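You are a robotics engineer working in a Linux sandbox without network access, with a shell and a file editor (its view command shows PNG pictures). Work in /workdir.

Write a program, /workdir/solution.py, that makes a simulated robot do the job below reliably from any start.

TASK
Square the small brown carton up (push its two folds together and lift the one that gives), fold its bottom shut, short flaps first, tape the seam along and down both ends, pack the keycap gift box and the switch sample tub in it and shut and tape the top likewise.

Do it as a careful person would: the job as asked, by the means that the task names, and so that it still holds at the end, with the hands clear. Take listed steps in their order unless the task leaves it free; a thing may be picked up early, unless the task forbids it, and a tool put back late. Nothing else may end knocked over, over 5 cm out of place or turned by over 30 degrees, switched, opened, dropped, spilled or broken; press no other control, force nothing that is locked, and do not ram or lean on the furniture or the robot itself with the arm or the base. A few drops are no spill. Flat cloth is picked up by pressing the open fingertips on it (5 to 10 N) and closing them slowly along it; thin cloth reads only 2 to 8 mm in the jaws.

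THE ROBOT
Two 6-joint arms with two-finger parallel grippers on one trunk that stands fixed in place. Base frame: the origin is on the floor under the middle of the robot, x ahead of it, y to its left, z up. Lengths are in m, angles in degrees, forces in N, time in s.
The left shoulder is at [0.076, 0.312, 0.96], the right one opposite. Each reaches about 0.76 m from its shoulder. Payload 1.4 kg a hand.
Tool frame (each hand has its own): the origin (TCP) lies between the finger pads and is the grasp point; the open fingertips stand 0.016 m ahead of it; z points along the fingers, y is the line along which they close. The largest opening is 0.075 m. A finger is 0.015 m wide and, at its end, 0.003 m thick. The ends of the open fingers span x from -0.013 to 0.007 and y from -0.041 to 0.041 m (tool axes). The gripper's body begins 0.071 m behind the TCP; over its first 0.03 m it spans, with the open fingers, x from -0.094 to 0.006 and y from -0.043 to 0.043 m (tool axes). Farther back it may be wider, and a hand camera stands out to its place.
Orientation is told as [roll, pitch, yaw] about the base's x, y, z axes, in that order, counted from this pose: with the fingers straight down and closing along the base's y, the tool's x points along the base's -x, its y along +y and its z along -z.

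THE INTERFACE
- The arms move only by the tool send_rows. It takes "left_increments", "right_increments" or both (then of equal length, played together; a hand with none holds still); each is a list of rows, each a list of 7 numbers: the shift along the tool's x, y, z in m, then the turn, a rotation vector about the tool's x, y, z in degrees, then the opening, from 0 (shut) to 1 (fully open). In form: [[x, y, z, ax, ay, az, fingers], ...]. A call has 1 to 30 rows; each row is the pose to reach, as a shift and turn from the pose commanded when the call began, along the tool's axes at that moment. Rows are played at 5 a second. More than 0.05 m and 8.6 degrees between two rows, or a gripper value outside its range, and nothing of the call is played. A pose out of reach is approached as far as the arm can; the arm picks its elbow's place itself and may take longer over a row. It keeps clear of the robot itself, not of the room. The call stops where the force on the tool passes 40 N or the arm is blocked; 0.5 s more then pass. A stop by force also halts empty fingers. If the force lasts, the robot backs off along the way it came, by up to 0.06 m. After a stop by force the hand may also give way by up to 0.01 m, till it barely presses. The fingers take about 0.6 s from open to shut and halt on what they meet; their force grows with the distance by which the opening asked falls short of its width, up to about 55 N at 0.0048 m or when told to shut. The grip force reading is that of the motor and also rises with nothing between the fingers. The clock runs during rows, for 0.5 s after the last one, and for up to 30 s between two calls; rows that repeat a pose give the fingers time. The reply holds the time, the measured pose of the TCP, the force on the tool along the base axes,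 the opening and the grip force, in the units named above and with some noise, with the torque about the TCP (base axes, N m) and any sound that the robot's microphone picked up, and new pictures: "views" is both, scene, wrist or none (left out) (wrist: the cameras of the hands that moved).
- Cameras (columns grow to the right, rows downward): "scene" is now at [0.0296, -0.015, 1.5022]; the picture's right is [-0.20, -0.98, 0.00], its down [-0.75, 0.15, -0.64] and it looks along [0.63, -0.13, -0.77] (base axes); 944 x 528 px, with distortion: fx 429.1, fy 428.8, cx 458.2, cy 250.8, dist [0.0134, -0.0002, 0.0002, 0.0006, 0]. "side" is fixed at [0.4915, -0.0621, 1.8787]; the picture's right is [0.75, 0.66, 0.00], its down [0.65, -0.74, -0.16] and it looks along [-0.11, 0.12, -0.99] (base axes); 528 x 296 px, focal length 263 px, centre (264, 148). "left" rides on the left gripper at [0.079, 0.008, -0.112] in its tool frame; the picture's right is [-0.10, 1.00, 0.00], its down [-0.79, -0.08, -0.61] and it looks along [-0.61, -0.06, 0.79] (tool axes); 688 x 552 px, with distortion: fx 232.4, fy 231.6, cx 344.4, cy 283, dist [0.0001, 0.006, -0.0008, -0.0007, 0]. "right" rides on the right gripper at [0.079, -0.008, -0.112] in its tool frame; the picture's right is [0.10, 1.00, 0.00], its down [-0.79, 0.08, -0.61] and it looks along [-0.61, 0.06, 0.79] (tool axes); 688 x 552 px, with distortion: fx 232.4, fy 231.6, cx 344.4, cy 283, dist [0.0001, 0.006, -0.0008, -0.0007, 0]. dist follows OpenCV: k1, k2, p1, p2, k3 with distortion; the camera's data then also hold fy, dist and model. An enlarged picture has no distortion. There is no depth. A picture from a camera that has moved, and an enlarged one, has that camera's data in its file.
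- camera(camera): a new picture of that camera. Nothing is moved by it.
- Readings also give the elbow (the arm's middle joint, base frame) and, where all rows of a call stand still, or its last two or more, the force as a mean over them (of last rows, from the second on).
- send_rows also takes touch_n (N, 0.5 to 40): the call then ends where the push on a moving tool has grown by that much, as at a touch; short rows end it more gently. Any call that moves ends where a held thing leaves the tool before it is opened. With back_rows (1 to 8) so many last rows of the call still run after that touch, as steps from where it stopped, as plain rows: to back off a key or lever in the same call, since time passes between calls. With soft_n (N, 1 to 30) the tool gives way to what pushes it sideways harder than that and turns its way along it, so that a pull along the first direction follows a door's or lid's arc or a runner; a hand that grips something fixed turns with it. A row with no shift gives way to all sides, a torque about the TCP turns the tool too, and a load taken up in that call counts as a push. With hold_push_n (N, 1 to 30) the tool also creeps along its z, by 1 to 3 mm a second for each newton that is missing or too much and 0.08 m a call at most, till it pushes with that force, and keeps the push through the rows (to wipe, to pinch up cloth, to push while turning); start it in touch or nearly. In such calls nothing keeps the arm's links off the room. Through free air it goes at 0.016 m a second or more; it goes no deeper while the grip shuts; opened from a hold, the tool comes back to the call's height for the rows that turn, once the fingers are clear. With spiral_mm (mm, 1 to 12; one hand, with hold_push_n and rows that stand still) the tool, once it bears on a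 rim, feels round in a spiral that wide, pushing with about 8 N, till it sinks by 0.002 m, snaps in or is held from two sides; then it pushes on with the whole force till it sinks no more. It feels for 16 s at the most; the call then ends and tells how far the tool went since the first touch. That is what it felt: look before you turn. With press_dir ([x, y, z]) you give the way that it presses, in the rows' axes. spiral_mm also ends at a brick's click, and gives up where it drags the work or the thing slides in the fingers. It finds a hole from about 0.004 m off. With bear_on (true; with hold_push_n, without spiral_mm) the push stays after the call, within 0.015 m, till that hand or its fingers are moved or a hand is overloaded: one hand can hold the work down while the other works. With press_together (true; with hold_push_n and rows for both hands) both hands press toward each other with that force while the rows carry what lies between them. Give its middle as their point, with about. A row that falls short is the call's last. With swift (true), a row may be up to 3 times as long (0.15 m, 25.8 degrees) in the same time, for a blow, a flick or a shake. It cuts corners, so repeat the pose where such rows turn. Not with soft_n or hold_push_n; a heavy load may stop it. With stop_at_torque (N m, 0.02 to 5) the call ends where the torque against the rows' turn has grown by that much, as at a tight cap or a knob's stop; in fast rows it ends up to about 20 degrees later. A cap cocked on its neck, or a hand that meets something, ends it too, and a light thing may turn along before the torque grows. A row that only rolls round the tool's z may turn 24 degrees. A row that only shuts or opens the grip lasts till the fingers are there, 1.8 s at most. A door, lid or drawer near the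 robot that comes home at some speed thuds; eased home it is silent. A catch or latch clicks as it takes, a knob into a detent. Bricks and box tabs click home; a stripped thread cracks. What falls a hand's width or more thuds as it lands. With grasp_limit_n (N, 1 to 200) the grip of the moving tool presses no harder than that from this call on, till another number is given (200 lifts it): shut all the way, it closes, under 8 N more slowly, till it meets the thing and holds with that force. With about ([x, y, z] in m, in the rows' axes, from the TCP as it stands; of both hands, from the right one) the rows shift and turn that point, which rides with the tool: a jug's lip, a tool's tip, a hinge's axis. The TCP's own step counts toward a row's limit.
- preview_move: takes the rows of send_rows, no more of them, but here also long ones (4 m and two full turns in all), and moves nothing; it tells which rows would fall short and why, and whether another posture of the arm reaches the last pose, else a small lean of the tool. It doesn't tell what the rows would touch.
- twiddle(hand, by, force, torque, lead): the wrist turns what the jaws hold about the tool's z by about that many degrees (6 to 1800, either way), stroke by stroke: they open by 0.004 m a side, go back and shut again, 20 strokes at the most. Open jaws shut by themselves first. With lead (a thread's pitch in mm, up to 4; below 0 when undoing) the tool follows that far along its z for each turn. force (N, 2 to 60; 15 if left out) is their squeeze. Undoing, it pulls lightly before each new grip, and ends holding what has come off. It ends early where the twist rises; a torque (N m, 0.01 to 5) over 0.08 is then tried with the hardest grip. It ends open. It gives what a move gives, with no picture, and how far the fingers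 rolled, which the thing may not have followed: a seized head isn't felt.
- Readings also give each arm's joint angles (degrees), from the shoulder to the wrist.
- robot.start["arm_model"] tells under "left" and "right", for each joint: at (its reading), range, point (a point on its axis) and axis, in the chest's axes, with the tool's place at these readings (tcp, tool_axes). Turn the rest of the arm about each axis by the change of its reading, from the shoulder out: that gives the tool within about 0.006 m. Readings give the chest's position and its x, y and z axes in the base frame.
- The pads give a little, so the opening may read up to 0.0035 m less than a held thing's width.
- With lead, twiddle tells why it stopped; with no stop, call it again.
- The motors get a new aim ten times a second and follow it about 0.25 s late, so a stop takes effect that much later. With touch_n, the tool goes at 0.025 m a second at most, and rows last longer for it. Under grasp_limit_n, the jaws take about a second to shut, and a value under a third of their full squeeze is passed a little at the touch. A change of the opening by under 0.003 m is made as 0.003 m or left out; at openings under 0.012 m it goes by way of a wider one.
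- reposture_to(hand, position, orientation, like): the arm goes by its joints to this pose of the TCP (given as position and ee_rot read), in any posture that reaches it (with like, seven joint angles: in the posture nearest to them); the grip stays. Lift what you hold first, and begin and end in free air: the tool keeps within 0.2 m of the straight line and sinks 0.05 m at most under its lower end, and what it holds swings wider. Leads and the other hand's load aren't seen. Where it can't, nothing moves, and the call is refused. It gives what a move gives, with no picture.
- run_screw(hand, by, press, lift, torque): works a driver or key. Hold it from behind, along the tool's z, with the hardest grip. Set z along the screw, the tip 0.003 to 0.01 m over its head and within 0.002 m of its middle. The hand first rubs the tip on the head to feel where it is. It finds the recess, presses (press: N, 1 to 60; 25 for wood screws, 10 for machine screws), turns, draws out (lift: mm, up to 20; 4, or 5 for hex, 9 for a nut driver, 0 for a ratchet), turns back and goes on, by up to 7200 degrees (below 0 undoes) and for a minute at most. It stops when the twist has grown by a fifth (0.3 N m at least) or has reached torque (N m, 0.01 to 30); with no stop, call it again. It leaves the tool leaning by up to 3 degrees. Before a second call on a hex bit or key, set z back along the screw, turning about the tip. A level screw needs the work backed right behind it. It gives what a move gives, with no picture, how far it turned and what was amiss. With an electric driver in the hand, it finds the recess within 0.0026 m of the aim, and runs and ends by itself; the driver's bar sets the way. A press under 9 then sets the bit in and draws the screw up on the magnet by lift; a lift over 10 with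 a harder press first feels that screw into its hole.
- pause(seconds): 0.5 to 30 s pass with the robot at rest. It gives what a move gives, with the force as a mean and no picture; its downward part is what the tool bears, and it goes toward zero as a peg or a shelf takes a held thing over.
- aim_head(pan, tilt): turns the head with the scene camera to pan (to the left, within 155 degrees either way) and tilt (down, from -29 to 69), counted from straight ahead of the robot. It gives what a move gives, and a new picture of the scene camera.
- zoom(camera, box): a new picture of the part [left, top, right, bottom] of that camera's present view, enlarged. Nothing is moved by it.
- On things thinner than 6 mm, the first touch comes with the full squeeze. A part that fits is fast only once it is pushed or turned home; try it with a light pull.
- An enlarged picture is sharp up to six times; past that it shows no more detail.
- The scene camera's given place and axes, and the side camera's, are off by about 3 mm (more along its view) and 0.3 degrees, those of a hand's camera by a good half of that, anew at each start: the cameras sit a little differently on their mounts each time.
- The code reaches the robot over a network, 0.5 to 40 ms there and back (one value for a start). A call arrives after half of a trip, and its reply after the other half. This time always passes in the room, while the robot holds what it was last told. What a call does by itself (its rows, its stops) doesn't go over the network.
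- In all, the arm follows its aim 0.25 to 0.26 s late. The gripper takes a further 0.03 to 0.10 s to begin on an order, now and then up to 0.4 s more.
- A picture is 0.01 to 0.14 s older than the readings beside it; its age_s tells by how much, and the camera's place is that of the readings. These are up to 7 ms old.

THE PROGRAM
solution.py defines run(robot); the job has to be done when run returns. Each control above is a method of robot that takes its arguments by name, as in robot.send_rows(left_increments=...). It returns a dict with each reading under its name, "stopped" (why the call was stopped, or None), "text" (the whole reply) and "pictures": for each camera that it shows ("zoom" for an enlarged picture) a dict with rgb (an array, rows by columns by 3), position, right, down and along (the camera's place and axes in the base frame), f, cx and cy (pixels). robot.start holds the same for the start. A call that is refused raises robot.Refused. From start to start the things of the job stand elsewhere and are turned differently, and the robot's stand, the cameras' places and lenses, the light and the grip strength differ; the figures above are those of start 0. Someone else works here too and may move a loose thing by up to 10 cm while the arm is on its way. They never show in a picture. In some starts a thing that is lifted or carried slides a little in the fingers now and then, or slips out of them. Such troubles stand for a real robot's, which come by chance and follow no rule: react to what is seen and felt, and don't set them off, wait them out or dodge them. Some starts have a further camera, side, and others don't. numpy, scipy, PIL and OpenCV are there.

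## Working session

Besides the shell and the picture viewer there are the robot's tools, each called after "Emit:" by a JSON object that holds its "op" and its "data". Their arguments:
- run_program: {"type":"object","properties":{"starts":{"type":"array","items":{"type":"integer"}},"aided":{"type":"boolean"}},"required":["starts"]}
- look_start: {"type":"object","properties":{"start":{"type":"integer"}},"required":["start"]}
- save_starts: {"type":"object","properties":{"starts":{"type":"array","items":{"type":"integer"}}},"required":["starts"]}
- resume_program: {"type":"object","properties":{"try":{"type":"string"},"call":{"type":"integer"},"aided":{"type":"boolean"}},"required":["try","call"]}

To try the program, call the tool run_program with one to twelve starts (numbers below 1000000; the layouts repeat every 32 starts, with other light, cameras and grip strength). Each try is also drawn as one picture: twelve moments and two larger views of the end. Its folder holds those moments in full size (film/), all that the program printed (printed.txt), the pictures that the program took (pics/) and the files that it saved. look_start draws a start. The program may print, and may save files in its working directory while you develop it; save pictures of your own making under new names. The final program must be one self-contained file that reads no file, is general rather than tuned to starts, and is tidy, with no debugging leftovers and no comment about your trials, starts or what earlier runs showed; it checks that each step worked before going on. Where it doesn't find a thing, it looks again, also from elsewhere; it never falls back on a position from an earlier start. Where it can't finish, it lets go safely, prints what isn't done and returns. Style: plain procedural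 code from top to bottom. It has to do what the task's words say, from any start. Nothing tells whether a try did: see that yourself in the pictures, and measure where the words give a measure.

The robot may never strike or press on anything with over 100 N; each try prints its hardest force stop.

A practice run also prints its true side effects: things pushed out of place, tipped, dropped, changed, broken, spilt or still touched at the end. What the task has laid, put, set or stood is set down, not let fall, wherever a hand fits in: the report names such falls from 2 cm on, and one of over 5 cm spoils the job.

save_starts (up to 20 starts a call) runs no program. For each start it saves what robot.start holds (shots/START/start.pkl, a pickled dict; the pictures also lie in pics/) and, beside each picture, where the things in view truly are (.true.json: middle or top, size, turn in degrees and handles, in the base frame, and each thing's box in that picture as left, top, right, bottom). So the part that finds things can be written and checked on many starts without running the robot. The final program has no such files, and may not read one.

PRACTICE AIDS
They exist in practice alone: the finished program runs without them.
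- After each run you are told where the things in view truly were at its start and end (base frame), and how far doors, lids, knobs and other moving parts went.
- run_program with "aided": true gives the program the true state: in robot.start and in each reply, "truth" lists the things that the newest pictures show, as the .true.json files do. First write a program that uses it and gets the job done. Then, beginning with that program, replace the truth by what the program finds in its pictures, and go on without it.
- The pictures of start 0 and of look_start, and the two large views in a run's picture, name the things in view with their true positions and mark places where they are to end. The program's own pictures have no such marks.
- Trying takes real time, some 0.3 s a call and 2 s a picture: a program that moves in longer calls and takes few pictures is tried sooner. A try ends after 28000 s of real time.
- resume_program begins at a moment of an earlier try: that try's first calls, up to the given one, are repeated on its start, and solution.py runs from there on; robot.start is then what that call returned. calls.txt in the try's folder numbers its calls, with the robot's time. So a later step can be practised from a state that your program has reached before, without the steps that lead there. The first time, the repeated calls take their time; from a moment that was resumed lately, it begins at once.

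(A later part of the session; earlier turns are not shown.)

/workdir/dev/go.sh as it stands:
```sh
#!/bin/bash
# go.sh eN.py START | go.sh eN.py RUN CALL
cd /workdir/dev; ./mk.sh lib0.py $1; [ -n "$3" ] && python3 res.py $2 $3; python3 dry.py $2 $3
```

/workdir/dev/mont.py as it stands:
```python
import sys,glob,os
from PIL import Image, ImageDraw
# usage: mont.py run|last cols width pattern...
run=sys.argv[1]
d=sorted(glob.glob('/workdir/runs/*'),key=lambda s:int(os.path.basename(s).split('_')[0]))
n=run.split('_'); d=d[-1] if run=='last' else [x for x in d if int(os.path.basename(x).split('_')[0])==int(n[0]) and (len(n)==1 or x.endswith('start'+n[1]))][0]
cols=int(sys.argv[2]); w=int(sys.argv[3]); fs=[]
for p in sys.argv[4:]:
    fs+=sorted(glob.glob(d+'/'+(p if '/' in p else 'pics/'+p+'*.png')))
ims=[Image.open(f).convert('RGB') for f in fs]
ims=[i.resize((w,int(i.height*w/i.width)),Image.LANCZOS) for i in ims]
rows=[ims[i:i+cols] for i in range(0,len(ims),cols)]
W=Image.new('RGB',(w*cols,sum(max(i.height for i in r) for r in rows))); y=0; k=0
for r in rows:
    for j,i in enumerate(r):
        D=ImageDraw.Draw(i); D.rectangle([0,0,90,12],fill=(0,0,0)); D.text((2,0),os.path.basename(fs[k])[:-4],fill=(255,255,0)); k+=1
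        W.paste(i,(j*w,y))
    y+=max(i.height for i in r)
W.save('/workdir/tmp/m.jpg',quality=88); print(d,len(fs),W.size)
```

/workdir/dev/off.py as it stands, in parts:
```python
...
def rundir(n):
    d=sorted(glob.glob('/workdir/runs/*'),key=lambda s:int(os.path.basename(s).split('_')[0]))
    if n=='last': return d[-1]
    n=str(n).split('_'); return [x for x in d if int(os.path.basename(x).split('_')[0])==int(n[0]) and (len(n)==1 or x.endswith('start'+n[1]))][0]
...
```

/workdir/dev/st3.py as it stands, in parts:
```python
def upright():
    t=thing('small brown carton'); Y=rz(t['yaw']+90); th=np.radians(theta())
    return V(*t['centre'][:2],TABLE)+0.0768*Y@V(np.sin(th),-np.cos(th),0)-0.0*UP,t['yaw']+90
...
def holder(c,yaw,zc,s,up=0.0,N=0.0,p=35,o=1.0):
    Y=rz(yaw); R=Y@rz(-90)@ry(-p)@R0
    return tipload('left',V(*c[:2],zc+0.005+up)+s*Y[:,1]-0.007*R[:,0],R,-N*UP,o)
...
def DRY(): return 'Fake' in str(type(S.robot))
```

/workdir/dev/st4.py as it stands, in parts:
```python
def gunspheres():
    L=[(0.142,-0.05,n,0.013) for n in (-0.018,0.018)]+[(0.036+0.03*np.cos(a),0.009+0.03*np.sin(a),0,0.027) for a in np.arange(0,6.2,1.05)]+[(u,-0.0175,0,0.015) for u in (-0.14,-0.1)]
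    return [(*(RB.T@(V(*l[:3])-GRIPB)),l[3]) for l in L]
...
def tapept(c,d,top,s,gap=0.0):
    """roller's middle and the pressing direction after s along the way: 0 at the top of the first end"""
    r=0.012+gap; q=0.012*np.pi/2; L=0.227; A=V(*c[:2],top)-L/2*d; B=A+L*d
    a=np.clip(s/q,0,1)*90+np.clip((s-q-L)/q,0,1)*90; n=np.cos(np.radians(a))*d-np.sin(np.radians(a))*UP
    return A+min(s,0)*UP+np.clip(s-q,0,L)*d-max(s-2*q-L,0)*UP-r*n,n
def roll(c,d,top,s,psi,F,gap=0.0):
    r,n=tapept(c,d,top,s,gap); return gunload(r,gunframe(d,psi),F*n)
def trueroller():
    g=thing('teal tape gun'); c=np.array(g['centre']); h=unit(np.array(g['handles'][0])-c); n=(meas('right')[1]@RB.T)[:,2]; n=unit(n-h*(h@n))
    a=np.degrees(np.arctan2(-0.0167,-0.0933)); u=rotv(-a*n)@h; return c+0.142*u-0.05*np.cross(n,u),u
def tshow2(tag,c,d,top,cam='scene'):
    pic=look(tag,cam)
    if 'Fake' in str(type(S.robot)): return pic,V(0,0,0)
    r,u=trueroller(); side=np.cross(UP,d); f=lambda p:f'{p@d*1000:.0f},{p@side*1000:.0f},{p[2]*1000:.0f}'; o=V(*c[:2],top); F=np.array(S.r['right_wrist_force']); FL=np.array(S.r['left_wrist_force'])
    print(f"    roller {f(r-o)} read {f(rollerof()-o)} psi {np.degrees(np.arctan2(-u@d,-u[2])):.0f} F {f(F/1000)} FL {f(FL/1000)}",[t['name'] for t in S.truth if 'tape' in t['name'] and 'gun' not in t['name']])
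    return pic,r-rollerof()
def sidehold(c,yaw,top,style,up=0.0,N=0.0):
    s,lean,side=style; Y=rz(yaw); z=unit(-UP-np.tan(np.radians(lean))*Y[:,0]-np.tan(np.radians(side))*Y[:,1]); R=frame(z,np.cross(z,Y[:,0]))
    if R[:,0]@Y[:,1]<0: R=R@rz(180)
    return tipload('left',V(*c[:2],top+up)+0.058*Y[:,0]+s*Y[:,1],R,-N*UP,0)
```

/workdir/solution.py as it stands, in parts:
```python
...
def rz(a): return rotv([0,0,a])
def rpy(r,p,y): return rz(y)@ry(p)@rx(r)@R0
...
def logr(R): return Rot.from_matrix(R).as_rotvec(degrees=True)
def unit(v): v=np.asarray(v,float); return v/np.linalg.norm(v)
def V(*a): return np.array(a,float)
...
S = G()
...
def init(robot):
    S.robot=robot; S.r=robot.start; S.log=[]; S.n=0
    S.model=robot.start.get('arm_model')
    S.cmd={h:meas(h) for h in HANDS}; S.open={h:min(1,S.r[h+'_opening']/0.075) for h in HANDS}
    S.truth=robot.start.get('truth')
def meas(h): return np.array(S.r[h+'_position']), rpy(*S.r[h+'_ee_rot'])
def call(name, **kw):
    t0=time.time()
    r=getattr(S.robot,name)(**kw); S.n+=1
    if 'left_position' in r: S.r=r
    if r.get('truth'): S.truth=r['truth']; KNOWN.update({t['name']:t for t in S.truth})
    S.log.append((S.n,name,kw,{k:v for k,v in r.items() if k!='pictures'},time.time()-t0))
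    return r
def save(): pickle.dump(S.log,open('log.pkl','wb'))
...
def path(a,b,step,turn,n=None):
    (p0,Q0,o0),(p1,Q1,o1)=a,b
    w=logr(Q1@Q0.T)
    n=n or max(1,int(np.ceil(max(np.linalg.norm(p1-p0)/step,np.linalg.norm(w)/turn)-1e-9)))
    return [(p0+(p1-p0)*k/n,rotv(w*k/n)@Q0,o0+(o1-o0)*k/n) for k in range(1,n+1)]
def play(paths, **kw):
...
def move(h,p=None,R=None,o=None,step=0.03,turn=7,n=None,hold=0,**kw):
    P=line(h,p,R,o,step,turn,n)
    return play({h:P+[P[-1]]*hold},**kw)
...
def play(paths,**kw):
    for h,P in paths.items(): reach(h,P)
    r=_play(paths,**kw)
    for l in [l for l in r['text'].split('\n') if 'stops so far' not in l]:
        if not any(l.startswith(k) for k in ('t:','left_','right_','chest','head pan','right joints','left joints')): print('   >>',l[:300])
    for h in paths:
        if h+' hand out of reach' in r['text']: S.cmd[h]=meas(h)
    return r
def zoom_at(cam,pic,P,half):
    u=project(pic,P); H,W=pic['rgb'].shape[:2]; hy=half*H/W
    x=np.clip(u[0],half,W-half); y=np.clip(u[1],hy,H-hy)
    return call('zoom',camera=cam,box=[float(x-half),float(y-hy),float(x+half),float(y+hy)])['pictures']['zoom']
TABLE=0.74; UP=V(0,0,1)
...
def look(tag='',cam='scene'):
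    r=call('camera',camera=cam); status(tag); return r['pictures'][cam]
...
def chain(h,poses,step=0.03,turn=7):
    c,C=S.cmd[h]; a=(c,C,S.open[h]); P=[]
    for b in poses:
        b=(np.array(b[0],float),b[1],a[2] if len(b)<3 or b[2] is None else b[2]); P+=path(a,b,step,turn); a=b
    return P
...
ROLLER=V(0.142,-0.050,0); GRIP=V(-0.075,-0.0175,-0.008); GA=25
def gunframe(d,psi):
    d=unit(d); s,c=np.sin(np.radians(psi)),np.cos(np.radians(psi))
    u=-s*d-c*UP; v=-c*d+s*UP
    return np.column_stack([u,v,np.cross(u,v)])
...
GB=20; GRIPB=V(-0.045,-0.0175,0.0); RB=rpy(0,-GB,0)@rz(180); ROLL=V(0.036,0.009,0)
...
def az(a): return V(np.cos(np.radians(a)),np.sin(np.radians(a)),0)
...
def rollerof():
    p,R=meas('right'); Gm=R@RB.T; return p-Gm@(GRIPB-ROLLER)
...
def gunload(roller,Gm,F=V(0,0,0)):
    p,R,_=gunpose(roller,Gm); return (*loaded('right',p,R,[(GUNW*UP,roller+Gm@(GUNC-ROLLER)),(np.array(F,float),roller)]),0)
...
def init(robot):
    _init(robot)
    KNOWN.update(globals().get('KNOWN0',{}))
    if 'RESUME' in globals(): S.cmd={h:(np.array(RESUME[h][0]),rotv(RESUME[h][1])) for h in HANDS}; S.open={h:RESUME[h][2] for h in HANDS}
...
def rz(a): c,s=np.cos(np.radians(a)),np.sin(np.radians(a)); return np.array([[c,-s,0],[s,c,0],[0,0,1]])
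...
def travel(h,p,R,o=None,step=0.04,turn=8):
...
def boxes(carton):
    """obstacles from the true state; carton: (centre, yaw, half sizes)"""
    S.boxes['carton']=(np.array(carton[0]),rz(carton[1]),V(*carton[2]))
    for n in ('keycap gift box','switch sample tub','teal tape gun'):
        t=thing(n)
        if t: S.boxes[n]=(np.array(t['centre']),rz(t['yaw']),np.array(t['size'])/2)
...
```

```bash
cd /workdir/dev; cat > e7.py <<'E'
def run(robot):
    init(robot)
    try:
        look(); c,yaw=upright(); zc=TABLE+0.176; d=az(yaw+90); top=0.919; S.load['right']=gunspheres(); boxes((c+0.09*UP,yaw,(0.078,0.113,0.088))); S.boxes.pop('teal tape gun',0)
        pic,e=tshow2('hover',c,d,top); cc=c-e; tp=top-e[2]
        def go(*W,step=0.005):
            r=play({'right':chain('right',[roll(cc,d,tp,*w) for w in W],step,3)})
            if r['stopped'] or 'leant' in r['text']: raise RuntimeError('stop')
        go((-0.06,-3,0,0.01)); pic,e=tshow2('near',c,d,top); cc=c-e; tp=top-e[2]
        go((-0.06,-3,6)); tshow2('6',c,d,top)
        go((0,-3,6),*[(s,0,6) for s in (0.005,0.01,0.015,0.02)],(0.04,0,7)); tshow2('40',c,d,top)
        go((0.13,0,7)); pic,e=tshow2('130',c,d,top); cc=c-e; tp=top-e[2]
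        play({'left':chain('left',[holder(c,yaw,zc,0.07,0.012,0,o=0.5),holder(c,yaw,zc,0.10,0.03,0,o=0.3)],0.01)})
        st=(0.07,58,45); travel('left',*sidehold(c,yaw,top,st,0.025)); move('left',*sidehold(c,yaw,top,st,0,14),step=0.008); tshow2('side',c,d,top)
        go((0.18,10,7),(0.225,30,7)); pic,e=tshow2('225',c,d,top); cc=c-e; tp=top-e[2]
        go((0.246,45,7),(0.252,50,7),(0.258,55,6),(0.265,56,6)); pic,e=tshow2('265',c,d,top)
        go((0.285,56,6)); pic,e=tshow2('285',c,d,top); cc=c-e; tp=top-e[2]
        go((0.32,56,6)); pic,_=tshow2('320',c,d,top); zoom_at('scene',pic,tapept(c,d,top,0.25)[0],80)
        for psi in (46,38,30,22): go((0.32,psi,6)); tshow2(f'psi {psi}',c,d,top)
        go((0.32,22,0,0.015)); tshow2('off',c,d,top)
        go((0.32,22,0,0.03)); pic,_=tshow2('off',c,d,top); zoom_at('scene',pic,tapept(c,d,top,0.25)[0],80)
    finally:
        save()
E
./go.sh "st1.py st2.py st3.py st4.py e7.py" 50_18 91
```

```text
dry ok 37 calls 51 s; margins {'left': 30, 'right': 27}
```

Emit:
{"op": "resume_program", "data": {"try": "050_start18", "call": 91, "aided": true}}

```text
start 18: the program ran to its end; ended at 252 s after 37 calls; force stops 0; side effects: parcel carton back bottom is still touched; parcel gun is still touched; picture: runs/051_start18/film.png
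truly, at the start (base frame, m): small brown carton middle [0.476, -0.118, 0.742], turned -89.0 degrees; keycap gift box middle [0.51, 0.196, 0.758], turned -162.0 degrees; small brown carton inside top [0.431, -0.119, 0.818], turned -89.0 degrees; switch sample tub middle [0.338, 0.175, 0.761], turned 173.0 degrees; small brown carton front bottom flap middle [0.387, -0.119, 0.742], turned to 0.0 degrees (shut 90.0, open 0.0); small brown carton left bottom flap middle [0.39, -0.084, 0.748], turned to 0.0 degrees (shut 90.0, open 0.0); small brown carton back bottom flap middle [0.389, -0.269, 0.751], turned to 0.0 degrees (shut 90.0, open 0.0); small brown carton left wall middle [0.475, -0.083, 0.748], turned to 2.0 degrees (shut 90.0, open 0.0); small brown carton back wall middle [0.478, -0.268, 0.751], turned to 178.0 degrees (shut 90.0, open 0.0); small brown carton left top flap middle [0.56, -0.082, 0.748], turned to 0.0 degrees (shut 90.0, open 0.0); small brown carton front top flap middle [0.565, -0.117, 0.742], turned to 0.0 degrees (shut 90.0, open 0.0); small brown carton back top flap middle [0.567, -0.267, 0.751], turned to 0.0 degrees (shut 90.0, open 0.0); folded green t-shirt middle [0.436, 0.514, 0.77], turned -89.0 degrees; folded green t-shirt middle [0.433, 0.505, 0.75], turned -91.0 degrees; macro pad leaflet middle [0.721, -0.2, 0.873], turned 90.0 degrees; teal tape gun middle [0.554, -0.506, 0.769], turned 3.0 degrees
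truly, at the end (base frame, m): small brown carton middle [0.281, -0.1, 0.866], turned -40.0 degrees; keycap gift box middle [0.51, 0.204, 0.758], turned -167.0 degrees; switch sample tub middle [0.338, 0.175, 0.761], turned 173.0 degrees; small brown carton back bottom flap middle [0.36, -0.016, 0.917], turned to 90.5 degrees (shut 90.0, open 0.0); teal tape gun middle [0.317, -0.016, 1.08], turned -8.0 degrees; small brown carton back wall middle [0.385, 0.013, 0.866], turned to 92.6 degrees (shut 90.0, open 0.0); small brown carton right bottom flap middle [0.39, -0.09, 0.909], turned to 96.4 degrees (shut 90.0, open 0.0); small brown carton front bottom flap middle [0.305, -0.071, 0.917], turned to 90.4 degrees (shut 90.0, open 0.0); small brown carton left bottom flap middle [0.275, 0.003, 0.91], turned to 94.1 degrees (shut 90.0, open 0.0); small brown carton right wall middle [0.418, -0.116, 0.866], turned to 87.4 degrees (shut 90.0, open 0.0); small brown carton back top flap middle [0.387, 0.015, 0.778], turned to -3.9 degrees (shut 90.0, open 0.0); small brown carton left wall middle [0.248, 0.029, 0.866], turned to 87.4 degrees (shut 90.0, open 0.0); small brown carton right top flap middle [0.418, -0.116, 0.781], turned to 0.0 degrees (shut 90.0, open 0.0); small brown carton front top flap middle [0.282, -0.098, 0.778], turned to 4.0 degrees (shut 90.0, open 0.0); small brown carton left top flap middle [0.248, 0.029, 0.781], turned to -0.0 degrees (shut 90.0, open 0.0); macro pad leaflet middle [0.721, -0.2, 0.873], turned 90.0 degrees
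truly, parts that move: small brown carton front bottom flap turns from 90 (shut) to 0 (open) degrees: 0 at the start, 0 to 90.4 on the way, 90.4 at the end; small brown carton left bottom flap turns from 90 (shut) to 0 (open) degrees: 0 at the start, 0 to 94.2 on the way, 94.1 at the end; small brown carton back bottom flap turns from 90 (shut) to 0 (open) degrees: 0 at the start, 0 to 90.5 on the way, 90.5 at the end; small brown carton left wall turns from 90 (shut) to 0 (open) degrees: 2 at the start, 2 to 89.2 on the way, 87.4 at the end; small brown carton back wall turns from 90 (shut) to 0 (open) degrees: 178 at the start, 90.8 to 178 on the way, 92.6 at the end; small brown carton left top flap turns from 90 (shut) to 0 (open) degrees: 0 at the start, 0 to 0 on the way, -0 at the end; small brown carton front top flap turns from 90 (shut) to 0 (open) degrees: 0 at the start, -0.5 to 4.2 on the way, 4 at the end; small brown carton back top flap turns from 90 (shut) to 0 (open) degrees: 0 at the start, -3.9 to 1.6 on the way, -3.9 at the end
Rbf=96.6 Ktf=1.0 Kw=92.6 Lw=87.4 Rw=87.4
    roller -126,4,-59 read -141,1,-71 psi -10 F -11,-1,-3 FL 2,0,22 []
   >> heard: rip, rip
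[8] 40 C=390,-168,866 y-33 t90 Kbf=90.5 Fbf=90.4 Lbf=94.2 Rbf=96.6 Ktf=1.0 Kw=92.6 Lw=87.4 Rw=87.4
    roller -126,16,-10 read -147,16,-16 psi -2 F -10,-3,-2 FL 3,0,22 []
[10] 130 C=387,-165,870 y-33 t90 Kbf=90.5 Fbf=90.4 Lbf=94.2 Rbf=96.6 Ktf=1.6 Kw=92.6 Lw=87.4 Rw=87.4
    roller -121,16,1 read -133,12,1 psi 13 F -11,-1,-2 FL 4,1,24 []
[14] side C=283,-100,866 y-40 t90 Kbf=90.4 Fbf=90.4 Lbf=94.1 Rbf=96.4 Ktf=-3.4 Ftf=4.2 Kw=92.4 Lw=87.6 Rw=87.6
    roller -9,21,-12 read -31,22,-20 psi -7 F -2,-2,-4 FL 2,-3,22 []
   >> heard: rip, rip
[17] 225 C=281,-100,866 y-40 t90 Kbf=90.5 Fbf=90.4 Lbf=94.1 Rbf=96.4 Ktf=-3.8 Ftf=3.9 Kw=92.6 Lw=87.4 Rw=87.4
    roller 88,-8,11 read 74,-8,20 psi 28 F -2,-1,6 FL 1,-1,19 []
   >> heard: rip
[19] 265 C=281,-100,866 y-40 t90 Kbf=90.5 Fbf=90.4 Lbf=94.1 Rbf=96.4 Ktf=-3.9 Ftf=4.0 Kw=92.6 Lw=87.4 Rw=87.4
    roller 82,23,12 read 74,30,32 psi 61 F -0,1,1 FL 2,-1,19 []
   >> heard: rip
[21] 285 C=281,-100,866 y-40 t90 Kbf=90.5 Fbf=90.4 Lbf=94.1 Rbf=96.4 Ktf=-3.9 Ftf=4.0 Kw=92.6 Lw=87.4 Rw=87.4
    roller 74,21,12 read 66,30,30 psi 64 F -0,0,3 FL 1,-1,20 []
[23] 320 C=281,-100,866 y-40 t90 Kbf=90.5 Fbf=90.4 Lbf=94.1 Rbf=96.4 Ktf=-3.9 Ftf=4.0 Kw=92.6 Lw=87.4 Rw=87.4
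    roller 67,30,13 read 62,39,28 psi 70 F 1,-1,9 FL 2,-1,20 []
[26] psi 46 C=281,-100,866 y-40 t90 Kbf=90.5 Fbf=90.4 Lbf=94.1 Rbf=96.4 Ktf=-3.9 Ftf=4.0 Kw=92.6 Lw=87.4 Rw=87.4
    roller 56,30,12 read 48,38,27 psi 60 F 1,1,6 FL 3,-1,19 []
   >> heard: rip
[28] psi 38 C=281,-100,866 y-40 t90 Kbf=90.5 Fbf=90.4 Lbf=94.1 Rbf=96.4 Ktf=-3.9 Ftf=4.0 Kw=92.6 Lw=87.4 Rw=87.4
    roller 48,23,13 read 40,29,26 psi 52 F 1,1,4 FL 2,-0,20 []
   >> heard: rip
[30] psi 30 C=281,-100,866 y-40 t90 Kbf=90.5 Fbf=90.4 Lbf=94.1 Rbf=96.4 Ktf=-3.9 Ftf=4.0 Kw=92.6 Lw=87.4 Rw=87.4
    roller 51,3,13 read 40,8,24 psi 41 F 0,1,4 FL 2,-0,19 []
[32] psi 22 C=281,-100,866 y-40 t90 Kbf=90.5 Fbf=90.4 Lbf=94.1 Rbf=96.4 Ktf=-3.9 Ftf=4.0 Kw=92.6 Lw=87.4 Rw=87.4
    roller 54,-13,13 read 39,-8,23 psi 32 F 1,0,3 FL 2,-1,20 []
[34] off C=281,-100,866 y-40 t90 Kbf=90.5 Fbf=90.4 Lbf=94.1 Rbf=96.4 Ktf=-3.9 Ftf=4.0 Kw=92.6 Lw=87.4 Rw=87.4
    roller 122,-38,14 read 108,-38,20 psi 24 F -2,1,7 FL 2,-2,20 []
[36] off C=281,-100,866 y-40 t90 Kbf=90.5 Fbf=90.4 Lbf=94.1 Rbf=96.4 Ktf=-3.9 Ftf=4.0 Kw=92.6 Lw=87.4 Rw=87.4
    roller 139,-41,14 read 127,-40,20 psi 23 F -2,0,5 FL 3,-2,20 []
```

```bash
cd /workdir/dev
cat > e7.py <<'E'
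def run(robot):
    init(robot)
    try:
        look(); c,yaw=upright(); zc=TABLE+0.176; d=az(yaw+90); top=0.919; S.load['right']=gunspheres(); boxes((c+0.09*UP,yaw,(0.078,0.113,0.088))); S.boxes.pop('teal tape gun',0)
        o=V(*c[:2],top); S.e=V(0,0,0); S.side=0; sd=np.cross(UP,d)
        def see(tag):
            pic,S.e=tshow2(tag,c,d,top); return pic
        def at(x,z,psi,fx=0,fz=0): return gunload(o+x*d+z*UP-S.e+S.side*sd,gunframe(d,psi),fx*d+fz*UP)
        def go(*W,step=0.005):
            r=play({'right':chain('right',[at(*w) for w in W],step,3)})
            if r['stopped'] or 'leant' in r['text']: raise RuntimeError('stop')
        def true(): p=rollerof()+S.e-o; return p@d,p[2]
        see('hover'); go((-0.136,-0.055,-3)); see('near')
        go((-0.126,-0.055,-3,6)); see('6')
        go((-0.126,-0.045,-3,6,3),(-0.126,-0.005,-5,5,4)); see('-5')
        go((-0.122,0.016,-5,4,4)); see('16')
        if not DRY() and true()[1]<0.008: return
        go((-0.10,0.012,0,3,-3),(-0.08,0.012,0,3,-7)); see('-80')
        go((0,0.012,0,3,-7)); see('0')
        play({'left':chain('left',[holder(c,yaw,zc,0.07,0.012,0,o=0.5),holder(c,yaw,zc,0.10,0.03,0,o=0.3)],0.01)})
        st=(0.07,58,45); travel('left',*sidehold(c,yaw,top,st,0.025)); move('left',*sidehold(c,yaw,top,st,0,14),step=0.008); see('side')
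        go((0.05,0.012,10,3,-7),(0.095,0.012,30,3,-7)); see('95')
        go((0.112,0.012,40,3,-7)); see('112')
        go((0.128,0.004,50,3,-5)); see('128')
        if not DRY() and true()[0]<0.12: return
        go((0.126,-0.012,55,-3,-4)); see('-12')
        go((0.126,-0.03,56,-6,-3)); see('-30')
        go((0.126,-0.055,56,-6,-3)); pic=see('-55'); zoom_at('scene',pic,o+0.11*d,80)
        for psi in (46,38,30,22): go((0.126,-0.055,psi,-6)); see(f'psi {psi}')
        go((0.141,-0.055,22)); see('off')
        go((0.16,-0.055,22)); pic=see('off'); zoom_at('scene',pic,o+0.11*d,80)
    finally:
        save()
E
./go.sh "st1.py st2.py st3.py st4.py e7.py" 50_18 91
```

```text
dry ok 45 calls 53 s; margins {'left': 32, 'right': 25}
```

Emit:
{"op": "resume_program", "data": {"try": "050_start18", "call": 91, "aided": true}}

```text
start 18: the program ran to its end; ended at 256 s after 45 calls; force stops 0; side effects: parcel carton back bottom is still touched; parcel gun is still touched; picture: runs/052_start18/film.png
truly, at the start (base frame, m): small brown carton middle [0.476, -0.118, 0.742], turned -89.0 degrees; keycap gift box middle [0.51, 0.196, 0.758], turned -162.0 degrees; small brown carton inside top [0.431, -0.119, 0.818], turned -89.0 degrees; switch sample tub middle [0.338, 0.175, 0.761], turned 173.0 degrees; small brown carton front bottom flap middle [0.387, -0.119, 0.742], turned to 0.0 degrees (shut 90.0, open 0.0); small brown carton left bottom flap middle [0.39, -0.084, 0.748], turned to 0.0 degrees (shut 90.0, open 0.0); small brown carton back bottom flap middle [0.389, -0.269, 0.751], turned to 0.0 degrees (shut 90.0, open 0.0); small brown carton left wall middle [0.475, -0.083, 0.748], turned to 2.0 degrees (shut 90.0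, open 0.0); small brown carton back wall middle [0.478, -0.268, 0.751], turned to 178.0 degrees (shut 90.0, open 0.0); small brown carton left top flap middle [0.56, -0.082, 0.748], turned to 0.0 degrees (shut 90.0, open 0.0); small brown carton front top flap middle [0.565, -0.117, 0.742], turned to 0.0 degrees (shut 90.0, open 0.0); small brown carton back top flap middle [0.567, -0.267, 0.751], turned to 0.0 degrees (shut 90.0, open 0.0); folded green t-shirt middle [0.436, 0.514, 0.77], turned -89.0 degrees; folded green t-shirt middle [0.433, 0.505, 0.75], turned -91.0 degrees; macro pad leaflet middle [0.721, -0.2, 0.873], turned 90.0 degrees; teal tape gun middle [0.554, -0.506, 0.769], turned 3.0 degrees
truly, at the end (base frame, m): small brown carton middle [0.395, -0.176, 0.866], turned -31.0 degrees; keycap gift box middle [0.51, 0.204, 0.758], turned -167.0 degrees; small brown carton inside top [0.434, -0.11, 0.911], turned -31.0 degrees; switch sample tub middle [0.338, 0.175, 0.761], turned 173.0 degrees; teal tape gun middle [0.313, -0.016, 1.017], turned -40.0 degrees; small brown carton left bottom flap middle [0.373, -0.075, 0.91], turned to 94.2 degrees (shut 90.0, open 0.0); small brown carton back bottom flap middle [0.46, -0.08, 0.917], turned to 90.5 degrees (shut 90.0, open 0.0); small brown carton left wall middle [0.341, -0.054, 0.866], turned to 87.5 degrees (shut 90.0, open 0.0); small brown carton back wall middle [0.479, -0.048, 0.866], turned to 92.5 degrees (shut 90.0, open 0.0); small brown carton front bottom flap middle [0.414, -0.143, 0.917], turned to 90.4 degrees (shut 90.0, open 0.0); small brown carton left top flap middle [0.341, -0.054, 0.781], turned to -0.0 degrees (shut 90.0, open 0.0); small brown carton right bottom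 flap middle [0.501, -0.149, 0.909], turned to 96.6 degrees (shut 90.0, open 0.0); small brown carton back top flap middle [0.48, -0.046, 0.778], turned to -2.7 degrees (shut 90.0, open 0.0); small brown carton right wall middle [0.533, -0.169, 0.866], turned to 87.5 degrees (shut 90.0, open 0.0); small brown carton front top flap middle [0.395, -0.175, 0.778], turned to 1.8 degrees (shut 90.0, open 0.0); small brown carton right top flap middle [0.533, -0.17, 0.782], turned to -0.0 degrees (shut 90.0, open 0.0)
truly, parts that move: small brown carton front bottom flap turns from 90 (shut) to 0 (open) degrees: 0 at the start, 0 to 90.4 on the way, 90.4 at the end; small brown carton left bottom flap turns from 90 (shut) to 0 (open) degrees: 0 at the start, 0 to 94.2 on the way, 94.2 at the end; small brown carton back bottom flap turns from 90 (shut) to 0 (open) degrees: 0 at the start, 0 to 90.5 on the way, 90.5 at the end; small brown carton left wall turns from 90 (shut) to 0 (open) degrees: 2 at the start, 2 to 87.5 on the way, 87.5 at the end; small brown carton back wall turns from 90 (shut) to 0 (open) degrees: 178 at the start, 92.5 to 178 on the way, 92.5 at the end; small brown carton left top flap turns from 90 (shut) to 0 (open) degrees: 0 at the start, 0 to 0 on the way, -0 at the end; small brown carton front top flap turns from 90 (shut) to 0 (open) degrees: 0 at the start, 0 to 5.6 on the way, 1.8 at the end; small brown carton back top flap turns from 90 (shut) to 0 (open) degrees: 0 at the start, -4.5 to 1.1 on the way, -2.7 at the end
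.0 Kw=92.6 Lw=87.4 Rw=87.4
    roller 51,11,10 read 31,8,-6 psi -16 F -3,1,8 FL 2,1,22 []
   >> heard: rip
[18] side C=386,-174,866 y-33 t90 Kbf=90.5 Fbf=90.4 Lbf=94.2 Rbf=96.6 Ktf=-3.8 Ftf=4.9 Kw=92.6 Lw=87.4 Rw=87.4
    roller 58,15,10 read 37,11,-7 psi -17 F -2,1,6 FL 2,-2,21 []
   >> heard: rip, snap, rip, snap
[21] 95 C=387,-173,866 y-33 t90 Kbf=90.5 Fbf=90.4 Lbf=94.2 Rbf=96.6 Ktf=-3.6 Ftf=4.7 Kw=92.6 Lw=87.4 Rw=87.4
    roller 127,0,-21 read 107,-10,-14 psi 19 F 0,0,6 FL 2,-2,20 []
[23] 112 C=386,-174,866 y-33 t90 Kbf=90.5 Fbf=90.4 Lbf=94.2 Rbf=96.6 Ktf=-4.5 Ftf=5.6 Kw=92.6 Lw=87.4 Rw=87.4
    roller 151,26,-37 read 133,12,-25 psi 28 F -1,1,-6 FL 2,-2,21 []
[25] 128 C=386,-174,866 y-33 t90 Kbf=90.5 Fbf=90.4 Lbf=94.2 Rbf=96.6 Ktf=-4.5 Ftf=5.6 Kw=92.6 Lw=87.4 Rw=87.4
    roller 161,-7,-32 read 145,-15,-14 psi 39 F 2,-2,-2 FL 3,-2,20 []
[27] -12 C=386,-174,866 y-33 t90 Kbf=90.5 Fbf=90.4 Lbf=94.2 Rbf=96.6 Ktf=-4.5 Ftf=5.6 Kw=92.6 Lw=87.4 Rw=87.4
    roller 126,7,-30 read 110,3,-10 psi 50 F 1,-0,-2 FL 1,-2,20 []
   >> heard: rip
[29] -30 C=386,-174,866 y-33 t90 Kbf=90.5 Fbf=90.4 Lbf=94.2 Rbf=96.6 Ktf=-4.5 Ftf=5.6 Kw=92.6 Lw=87.4 Rw=87.4
    roller 123,7,-39 read 108,5,-21 psi 52 F 5,-0,-2 FL 1,-1,20 []
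[31] -55 C=386,-175,866 y-33 t90 Kbf=90.5 Fbf=90.4 Lbf=94.2 Rbf=96.6 Ktf=-4.5 Ftf=5.6 Kw=92.6 Lw=87.4 Rw=87.4
    roller 125,10,-67 read 110,8,-47 psi 51 F 4,0,-2 FL 1,-2,19 []
[34] psi 46 C=389,-175,866 y-32 t90 Kbf=90.5 Fbf=90.4 Lbf=94.2 Rbf=96.6 Ktf=-4.5 Ftf=3.4 Kw=92.6 Lw=87.4 Rw=87.4
    roller 123,7,-52 read 103,5,-34 psi 42 F 5,0,-6 FL 1,-2,19 []
   >> heard: snap
[36] psi 38 C=392,-176,866 y-31 t90 Kbf=90.5 Fbf=90.4 Lbf=94.2 Rbf=96.6 Ktf=-3.7 Ftf=2.5 Kw=92.6 Lw=87.4 Rw=87.4
    roller 125,7,-50 read 101,2,-34 psi 33 F 8,-1,-6 FL 0,-0,18 []
[38] psi 30 C=394,-176,866 y-31 t90 Kbf=90.5 Fbf=90.4 Lbf=94.2 Rbf=96.6 Ktf=-3.0 Ftf=2.0 Kw=92.6 Lw=87.4 Rw=87.4
    roller 126,0,-48 read 100,-7,-35 psi 25 F 9,1,-5 FL 2,-1,19 []
[40] psi 22 C=395,-176,866 y-31 t90 Kbf=90.5 Fbf=90.4 Lbf=94.2 Rbf=96.6 Ktf=-2.7 Ftf=1.8 Kw=92.5 Lw=87.5 Rw=87.5
    roller 130,-8,-41 read 100,-18,-33 psi 16 F 10,5,-4 FL 1,-2,18 []
[42] off C=395,-176,866 y-31 t90 Kbf=90.5 Fbf=90.4 Lbf=94.2 Rbf=96.6 Ktf=-2.7 Ftf=1.8 Kw=92.5 Lw=87.5 Rw=87.5
    roller 137,-7,-47 read 113,-19,-39 psi 16 F -0,-2,-2 FL 1,-1,19 []
[44] off C=395,-176,866 y-31 t90 Kbf=90.5 Fbf=90.4 Lbf=94.2 Rbf=96.6 Ktf=-2.7 Ftf=1.8 Kw=92.5 Lw=87.5 Rw=87.5
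    roller 158,-5,-52 read 135,-16,-43 psi 17 F 1,2,-7 FL 1,-0,20 []
```

```bash
cd /workdir/runs/052_start18; grep -v '^\[' printed.txt | cut -c1-200 | head -24; ls pics | grep png | tr '\n' ' '; cd /workdir/dev; python3 mont.py last 2 800 '*zoom' 'film/11*' 'film/10*'
```

```text
    roller -140,3,-46 read -164,1,-57 psi -6 F -1,0,-4 FL 2,-0,21 []
    roller -140,-3,-50 read -166,-3,-63 psi -9 F 6,2,-6 FL 2,1,22 []
   >> heard: rip
    roller -127,3,-55 read -141,1,-67 psi -10 F -3,2,-5 FL 2,0,22 []
   >> heard: rip, rip
    roller -56,5,19 read -72,1,2 psi -23 F -8,-3,-2 FL 3,-0,22 []
    roller -62,-0,35 read -80,-6,18 psi -21 F -8,-2,-1 FL 2,1,23 []
   >> heard: snap, rip
    roller -19,8,10 read -40,6,-7 psi -17 F -4,-1,5 FL 1,0,22 []
   >> heard: rip, rip
    roller 51,11,10 read 31,8,-6 psi -16 F -3,1,8 FL 2,1,22 []
   >> heard: rip
    roller 58,15,10 read 37,11,-7 psi -17 F -2,1,6 FL 2,-2,21 []
   >> heard: rip, snap, rip, snap
    roller 127,0,-21 read 107,-10,-14 psi 19 F 0,0,6 FL 2,-2,20 []
    roller 151,26,-37 read 133,12,-25 psi 28 F -1,1,-6 FL 2,-2,21 []
    roller 161,-7,-32 read 145,-15,-14 psi 39 F 2,-2,-2 FL 3,-2,20 []
    roller 126,7,-30 read 110,3,-10 psi 50 F 1,-0,-2 FL 1,-2,20 []
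   >> heard: rip
    roller 123,7,-39 read 108,5,-21 psi 52 F 5,-0,-2 FL 1,-1,20 []
    roller 125,10,-67 read 110,8,-47 psi 51 F 4,0,-2 FL 1,-2,19 []
    roller 123,7,-52 read 103,5,-34 psi 42 F 5,0,-6 FL 1,-2,19 []
   >> heard: snap
    roller 125,7,-50 read 101,2,-34 psi 33 F 8,-1,-6 FL 0,-0,18 []
121_scene.png 122_scene.png 123_scene.png 125_scene.png 127_scene.png 129_scene.png 131_scene.png 133_scene.png 135_scene.png 139_scene.png 142_scene.png 144_scene.png 146_scene.png 148_scene.png 150_scene.png 152_scene.png 153_zoom.png 155_scene.png 157_scene.png 159_scene.png 161_scene.png 163_scene.png 165_scene.png 166_zoom.png /workdir/runs/052_start18 4 (1600, 943)
```

View /workdir/tmp/m.jpg

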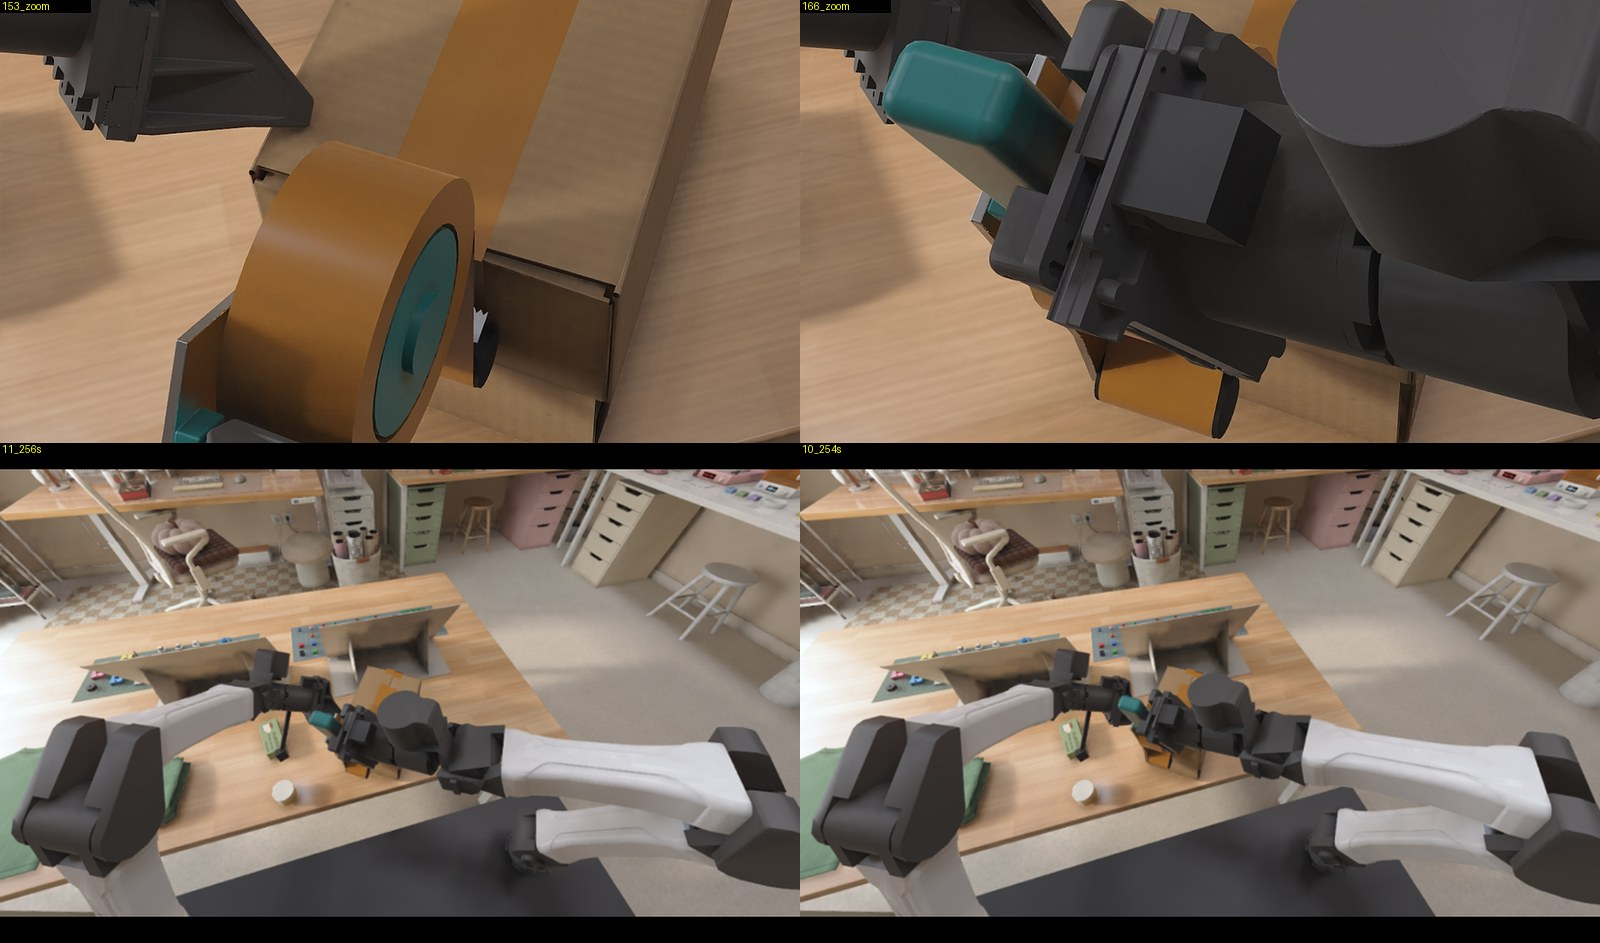

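```bash
cd /workdir/dev; cat > crop.py <<'E'
"""crop.py RUN cols x0 y0 x1 y1 scale names..."""
import sys
from off import *
d=rundir(sys.argv[1]); cols=int(sys.argv[2]); x0,y0,x1,y1=map(int,sys.argv[3:7]); k=float(sys.argv[7]); ims=[]
for n in sys.argv[8:]:
    for f in sorted(glob.glob(f'{d}/pics/{n}*.png')):
        im=cv2.resize(cv2.imread(f)[y0:y1,x0:x1],None,fx=k,fy=k,interpolation=cv2.INTER_CUBIC); cv2.putText(im,os.path.basename(f)[:-4],(2,12),0,0.45,(0,255,255)); ims.append(im)
while len(ims)%cols: ims.append(0*ims[0])
cv2.imwrite('/workdir/tmp/m.jpg',np.vstack([np.hstack(ims[i:i+cols]) for i in range(0,len(ims),cols)]),[1,90])
E
python3 crop.py last 4 420 150 560 330 2.8 127 129 131 133 135 139 142 144
```

```text
(no output)
```

View /workdir/tmp/m.jpg

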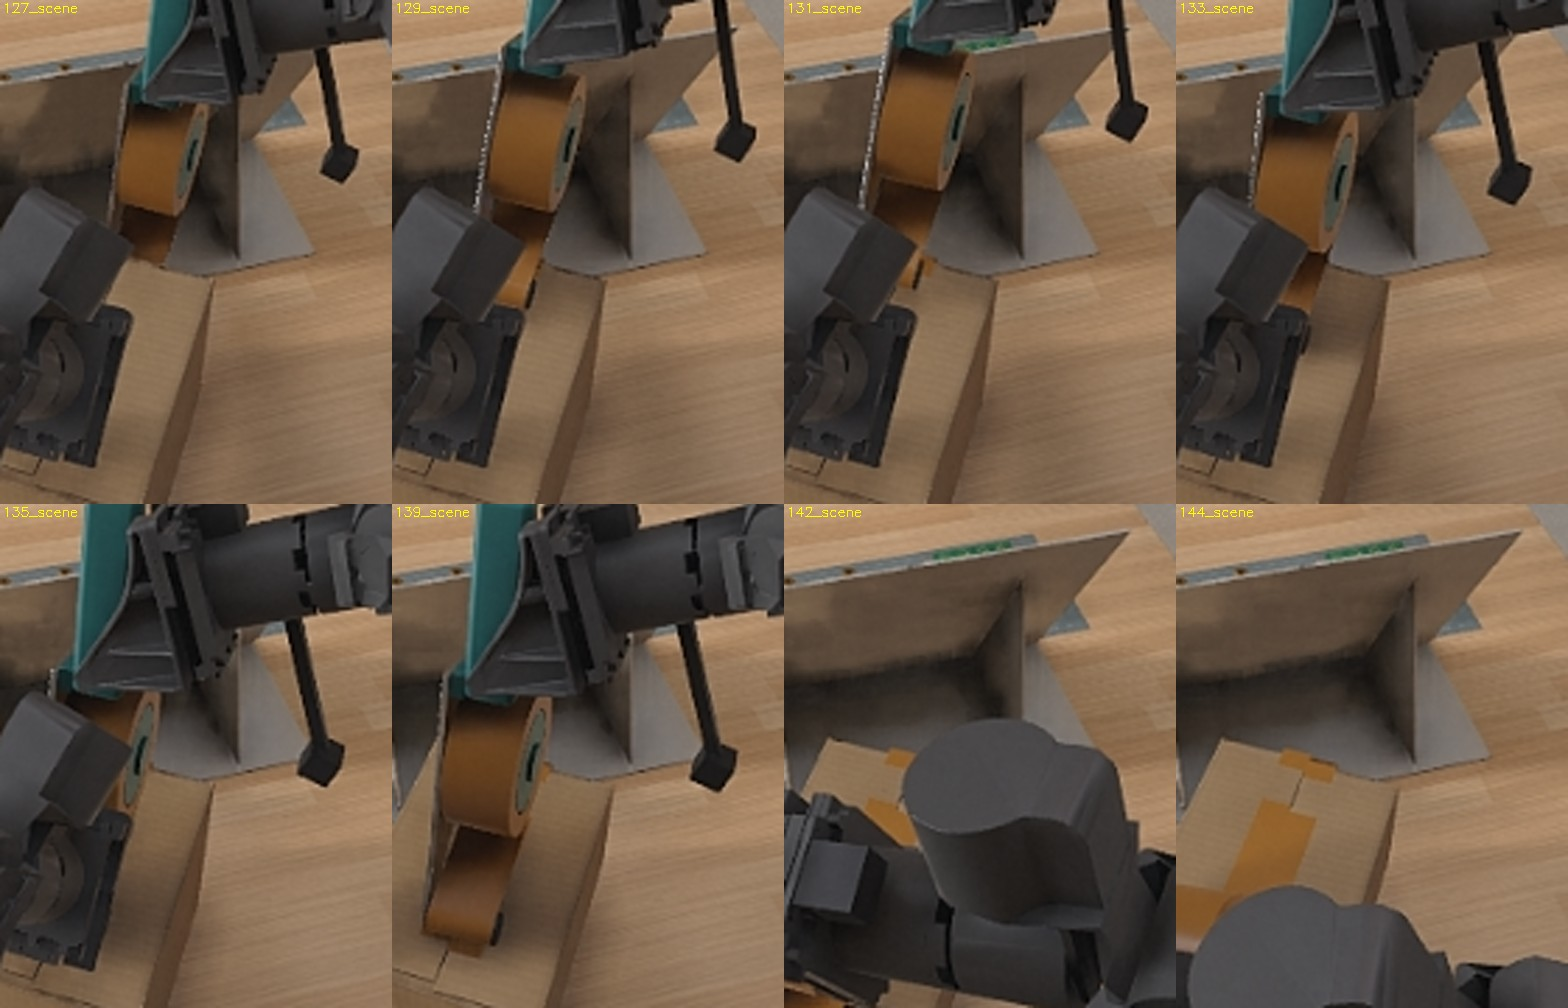

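```bash
cd /workdir/dev
cat > st5.py <<'E'
def calib():
    global RB,GRIPB
    if DRY(): return
    r,u=trueroller(); p,R=meas('right'); n=(R@RB.T)[:,2]; n=unit(n-u*(u@n)); Gm=np.column_stack([u,np.cross(n,u),n])
    RB=Gm.T@R; GRIPB=Gm.T@(p-r)+ROLLER; print('calib',GRIPB,logr(RB@(rpy(0,-GB,0)@rz(180)).T))
def seam(c,yaw,zc):
    d=az(yaw+90); top=zc+0.003; o=V(*c[:2],top); Q=np.column_stack([d,np.cross(UP,d),UP]); b=np.zeros(3); X=0.1255
    def go(x,z,psi,fx=0,fz=0,tries=1,tol=0.005):
        free=V(fx==0,1,fz==0)
        for i in range(tries):
            r=play({'right':chain('right',[gunload(o+Q@(V(x,0,z)+b),gunframe(d,psi),Q@V(fx,0,fz))],0.006,3)})
            if r['stopped'] or 'leant' in r['text']: raise RuntimeError('stop')
            e=(V(x,0,z)-Q.T@(rollerof()-o))*free; b[:]=np.clip(b+0.6*e,-0.03,0.03)*np.where(free,1,0.5)
            tshow2(f'{x} {z} {psi} {fx} {fz} b={(b*1000).round()}',c,d,top)
            if abs(e).max()<tol: break
    go(-X-0.02,-0.055,-10,tries=3); look(); calib(); go(-X-0.012,-0.055,-10,tries=2)
    go(-X,-0.055,-10,5); go(-X,-0.02,-10,5); go(-X,-0.012,-8,1.2)
    go(-X,0.014,-5,0.6,tries=4); go(-0.10,0.012,-3,0,-0.7,tries=3,tol=0.008); go(-0.085,0.012,-3,0,-6)
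    go(-0.04,0.012,-3,0,-6); go(0,0.012,-3,0,-6)
    play({'left':chain('left',[holder(c,yaw,zc,0.07,0.012,0,o=0.5),holder(c,yaw,zc,0.10,0.03,0,o=0.3)],0.01)})
    st=(0.07,58,45); travel('left',*sidehold(c,yaw,top,st,0.025)); move('left',*sidehold(c,yaw,top,st,0,14),step=0.008)
    go(0.04,0.012,15,0,-6); go(0.07,0.012,35,0,-6); go(0.095,0.012,50,0,-6); go(0.105,0.012,52,0,-1.2)
    go(X+0.003,0.010,52,0,-0.6,tries=4); go(X,-0.015,52,-0.7,tries=3,tol=0.008); go(X,-0.025,52,-6); go(X,-0.055,52,-6,tries=2)
    for psi in (42,35,28):
        go(X,-0.06,psi,-5)
        if 'snap' in S.log[-2][3]['text']: break
    go(X+0.02,-0.06,psi); go(X+0.03,-0.06,45); move('right',S.cmd['right'][0]+0.1*UP+0.02*d)
    play({'left':chain('left',[sidehold(c,yaw,top,st,0.05)],0.01)})
    travel('right',*gunload(V(0.45,-0.42,0.85),gunframe(az(120),10))); travel('left',V(0.25,0.42,1.02),rpy(0,-15,0))
    pic=look('done'); zoom_at('scene',pic,o,90)
E
cat > e7.py <<'E'
def run(robot):
    init(robot)
    try:
        look(); c,yaw=upright(); zc=TABLE+0.176; S.load['right']=gunspheres(); boxes((c+0.09*UP,yaw,(0.078,0.113,0.088))); S.boxes.pop('teal tape gun',0)
        calib(); seam(c,yaw,zc)
    finally:
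        save()
E
python3 - <<'E'
import re
s=open('/workdir/dev/st4.py').read()
s=s.replace("""    pic=look(tag,cam)
    if 'Fake'""","""    pic=call('camera',camera=cam)['pictures'][cam]
    if 'Fake'""").replace("""print(f"    roller {f(r-o)} read {f(rollerof()-o)} psi {np.degrees(np.arctan2(-u@d,-u[2])):.0f} F {f(F/1000)} FL {f(FL/1000)}",[t['name'] for t in S.truth if 'tape' in t['name'] and 'gun' not in t['name']])""","""print(f"[{S.n}] {tag}: roller {f(r-o)} read {f(rollerof()-o)} psi {np.degrees(np.arctan2(-u@d,-u[2])):.0f} F {f(F/1000)} moved {f(upright()[0]-c)}")""")
open('/workdir/dev/st4.py','w').write(s)
E
./go.sh "st1.py st2.py st3.py st4.py st5.py e7.py" 50_18 91
```

```text
dry ok 65 calls 68 s; margins {'left': 27, 'right': 10}
```

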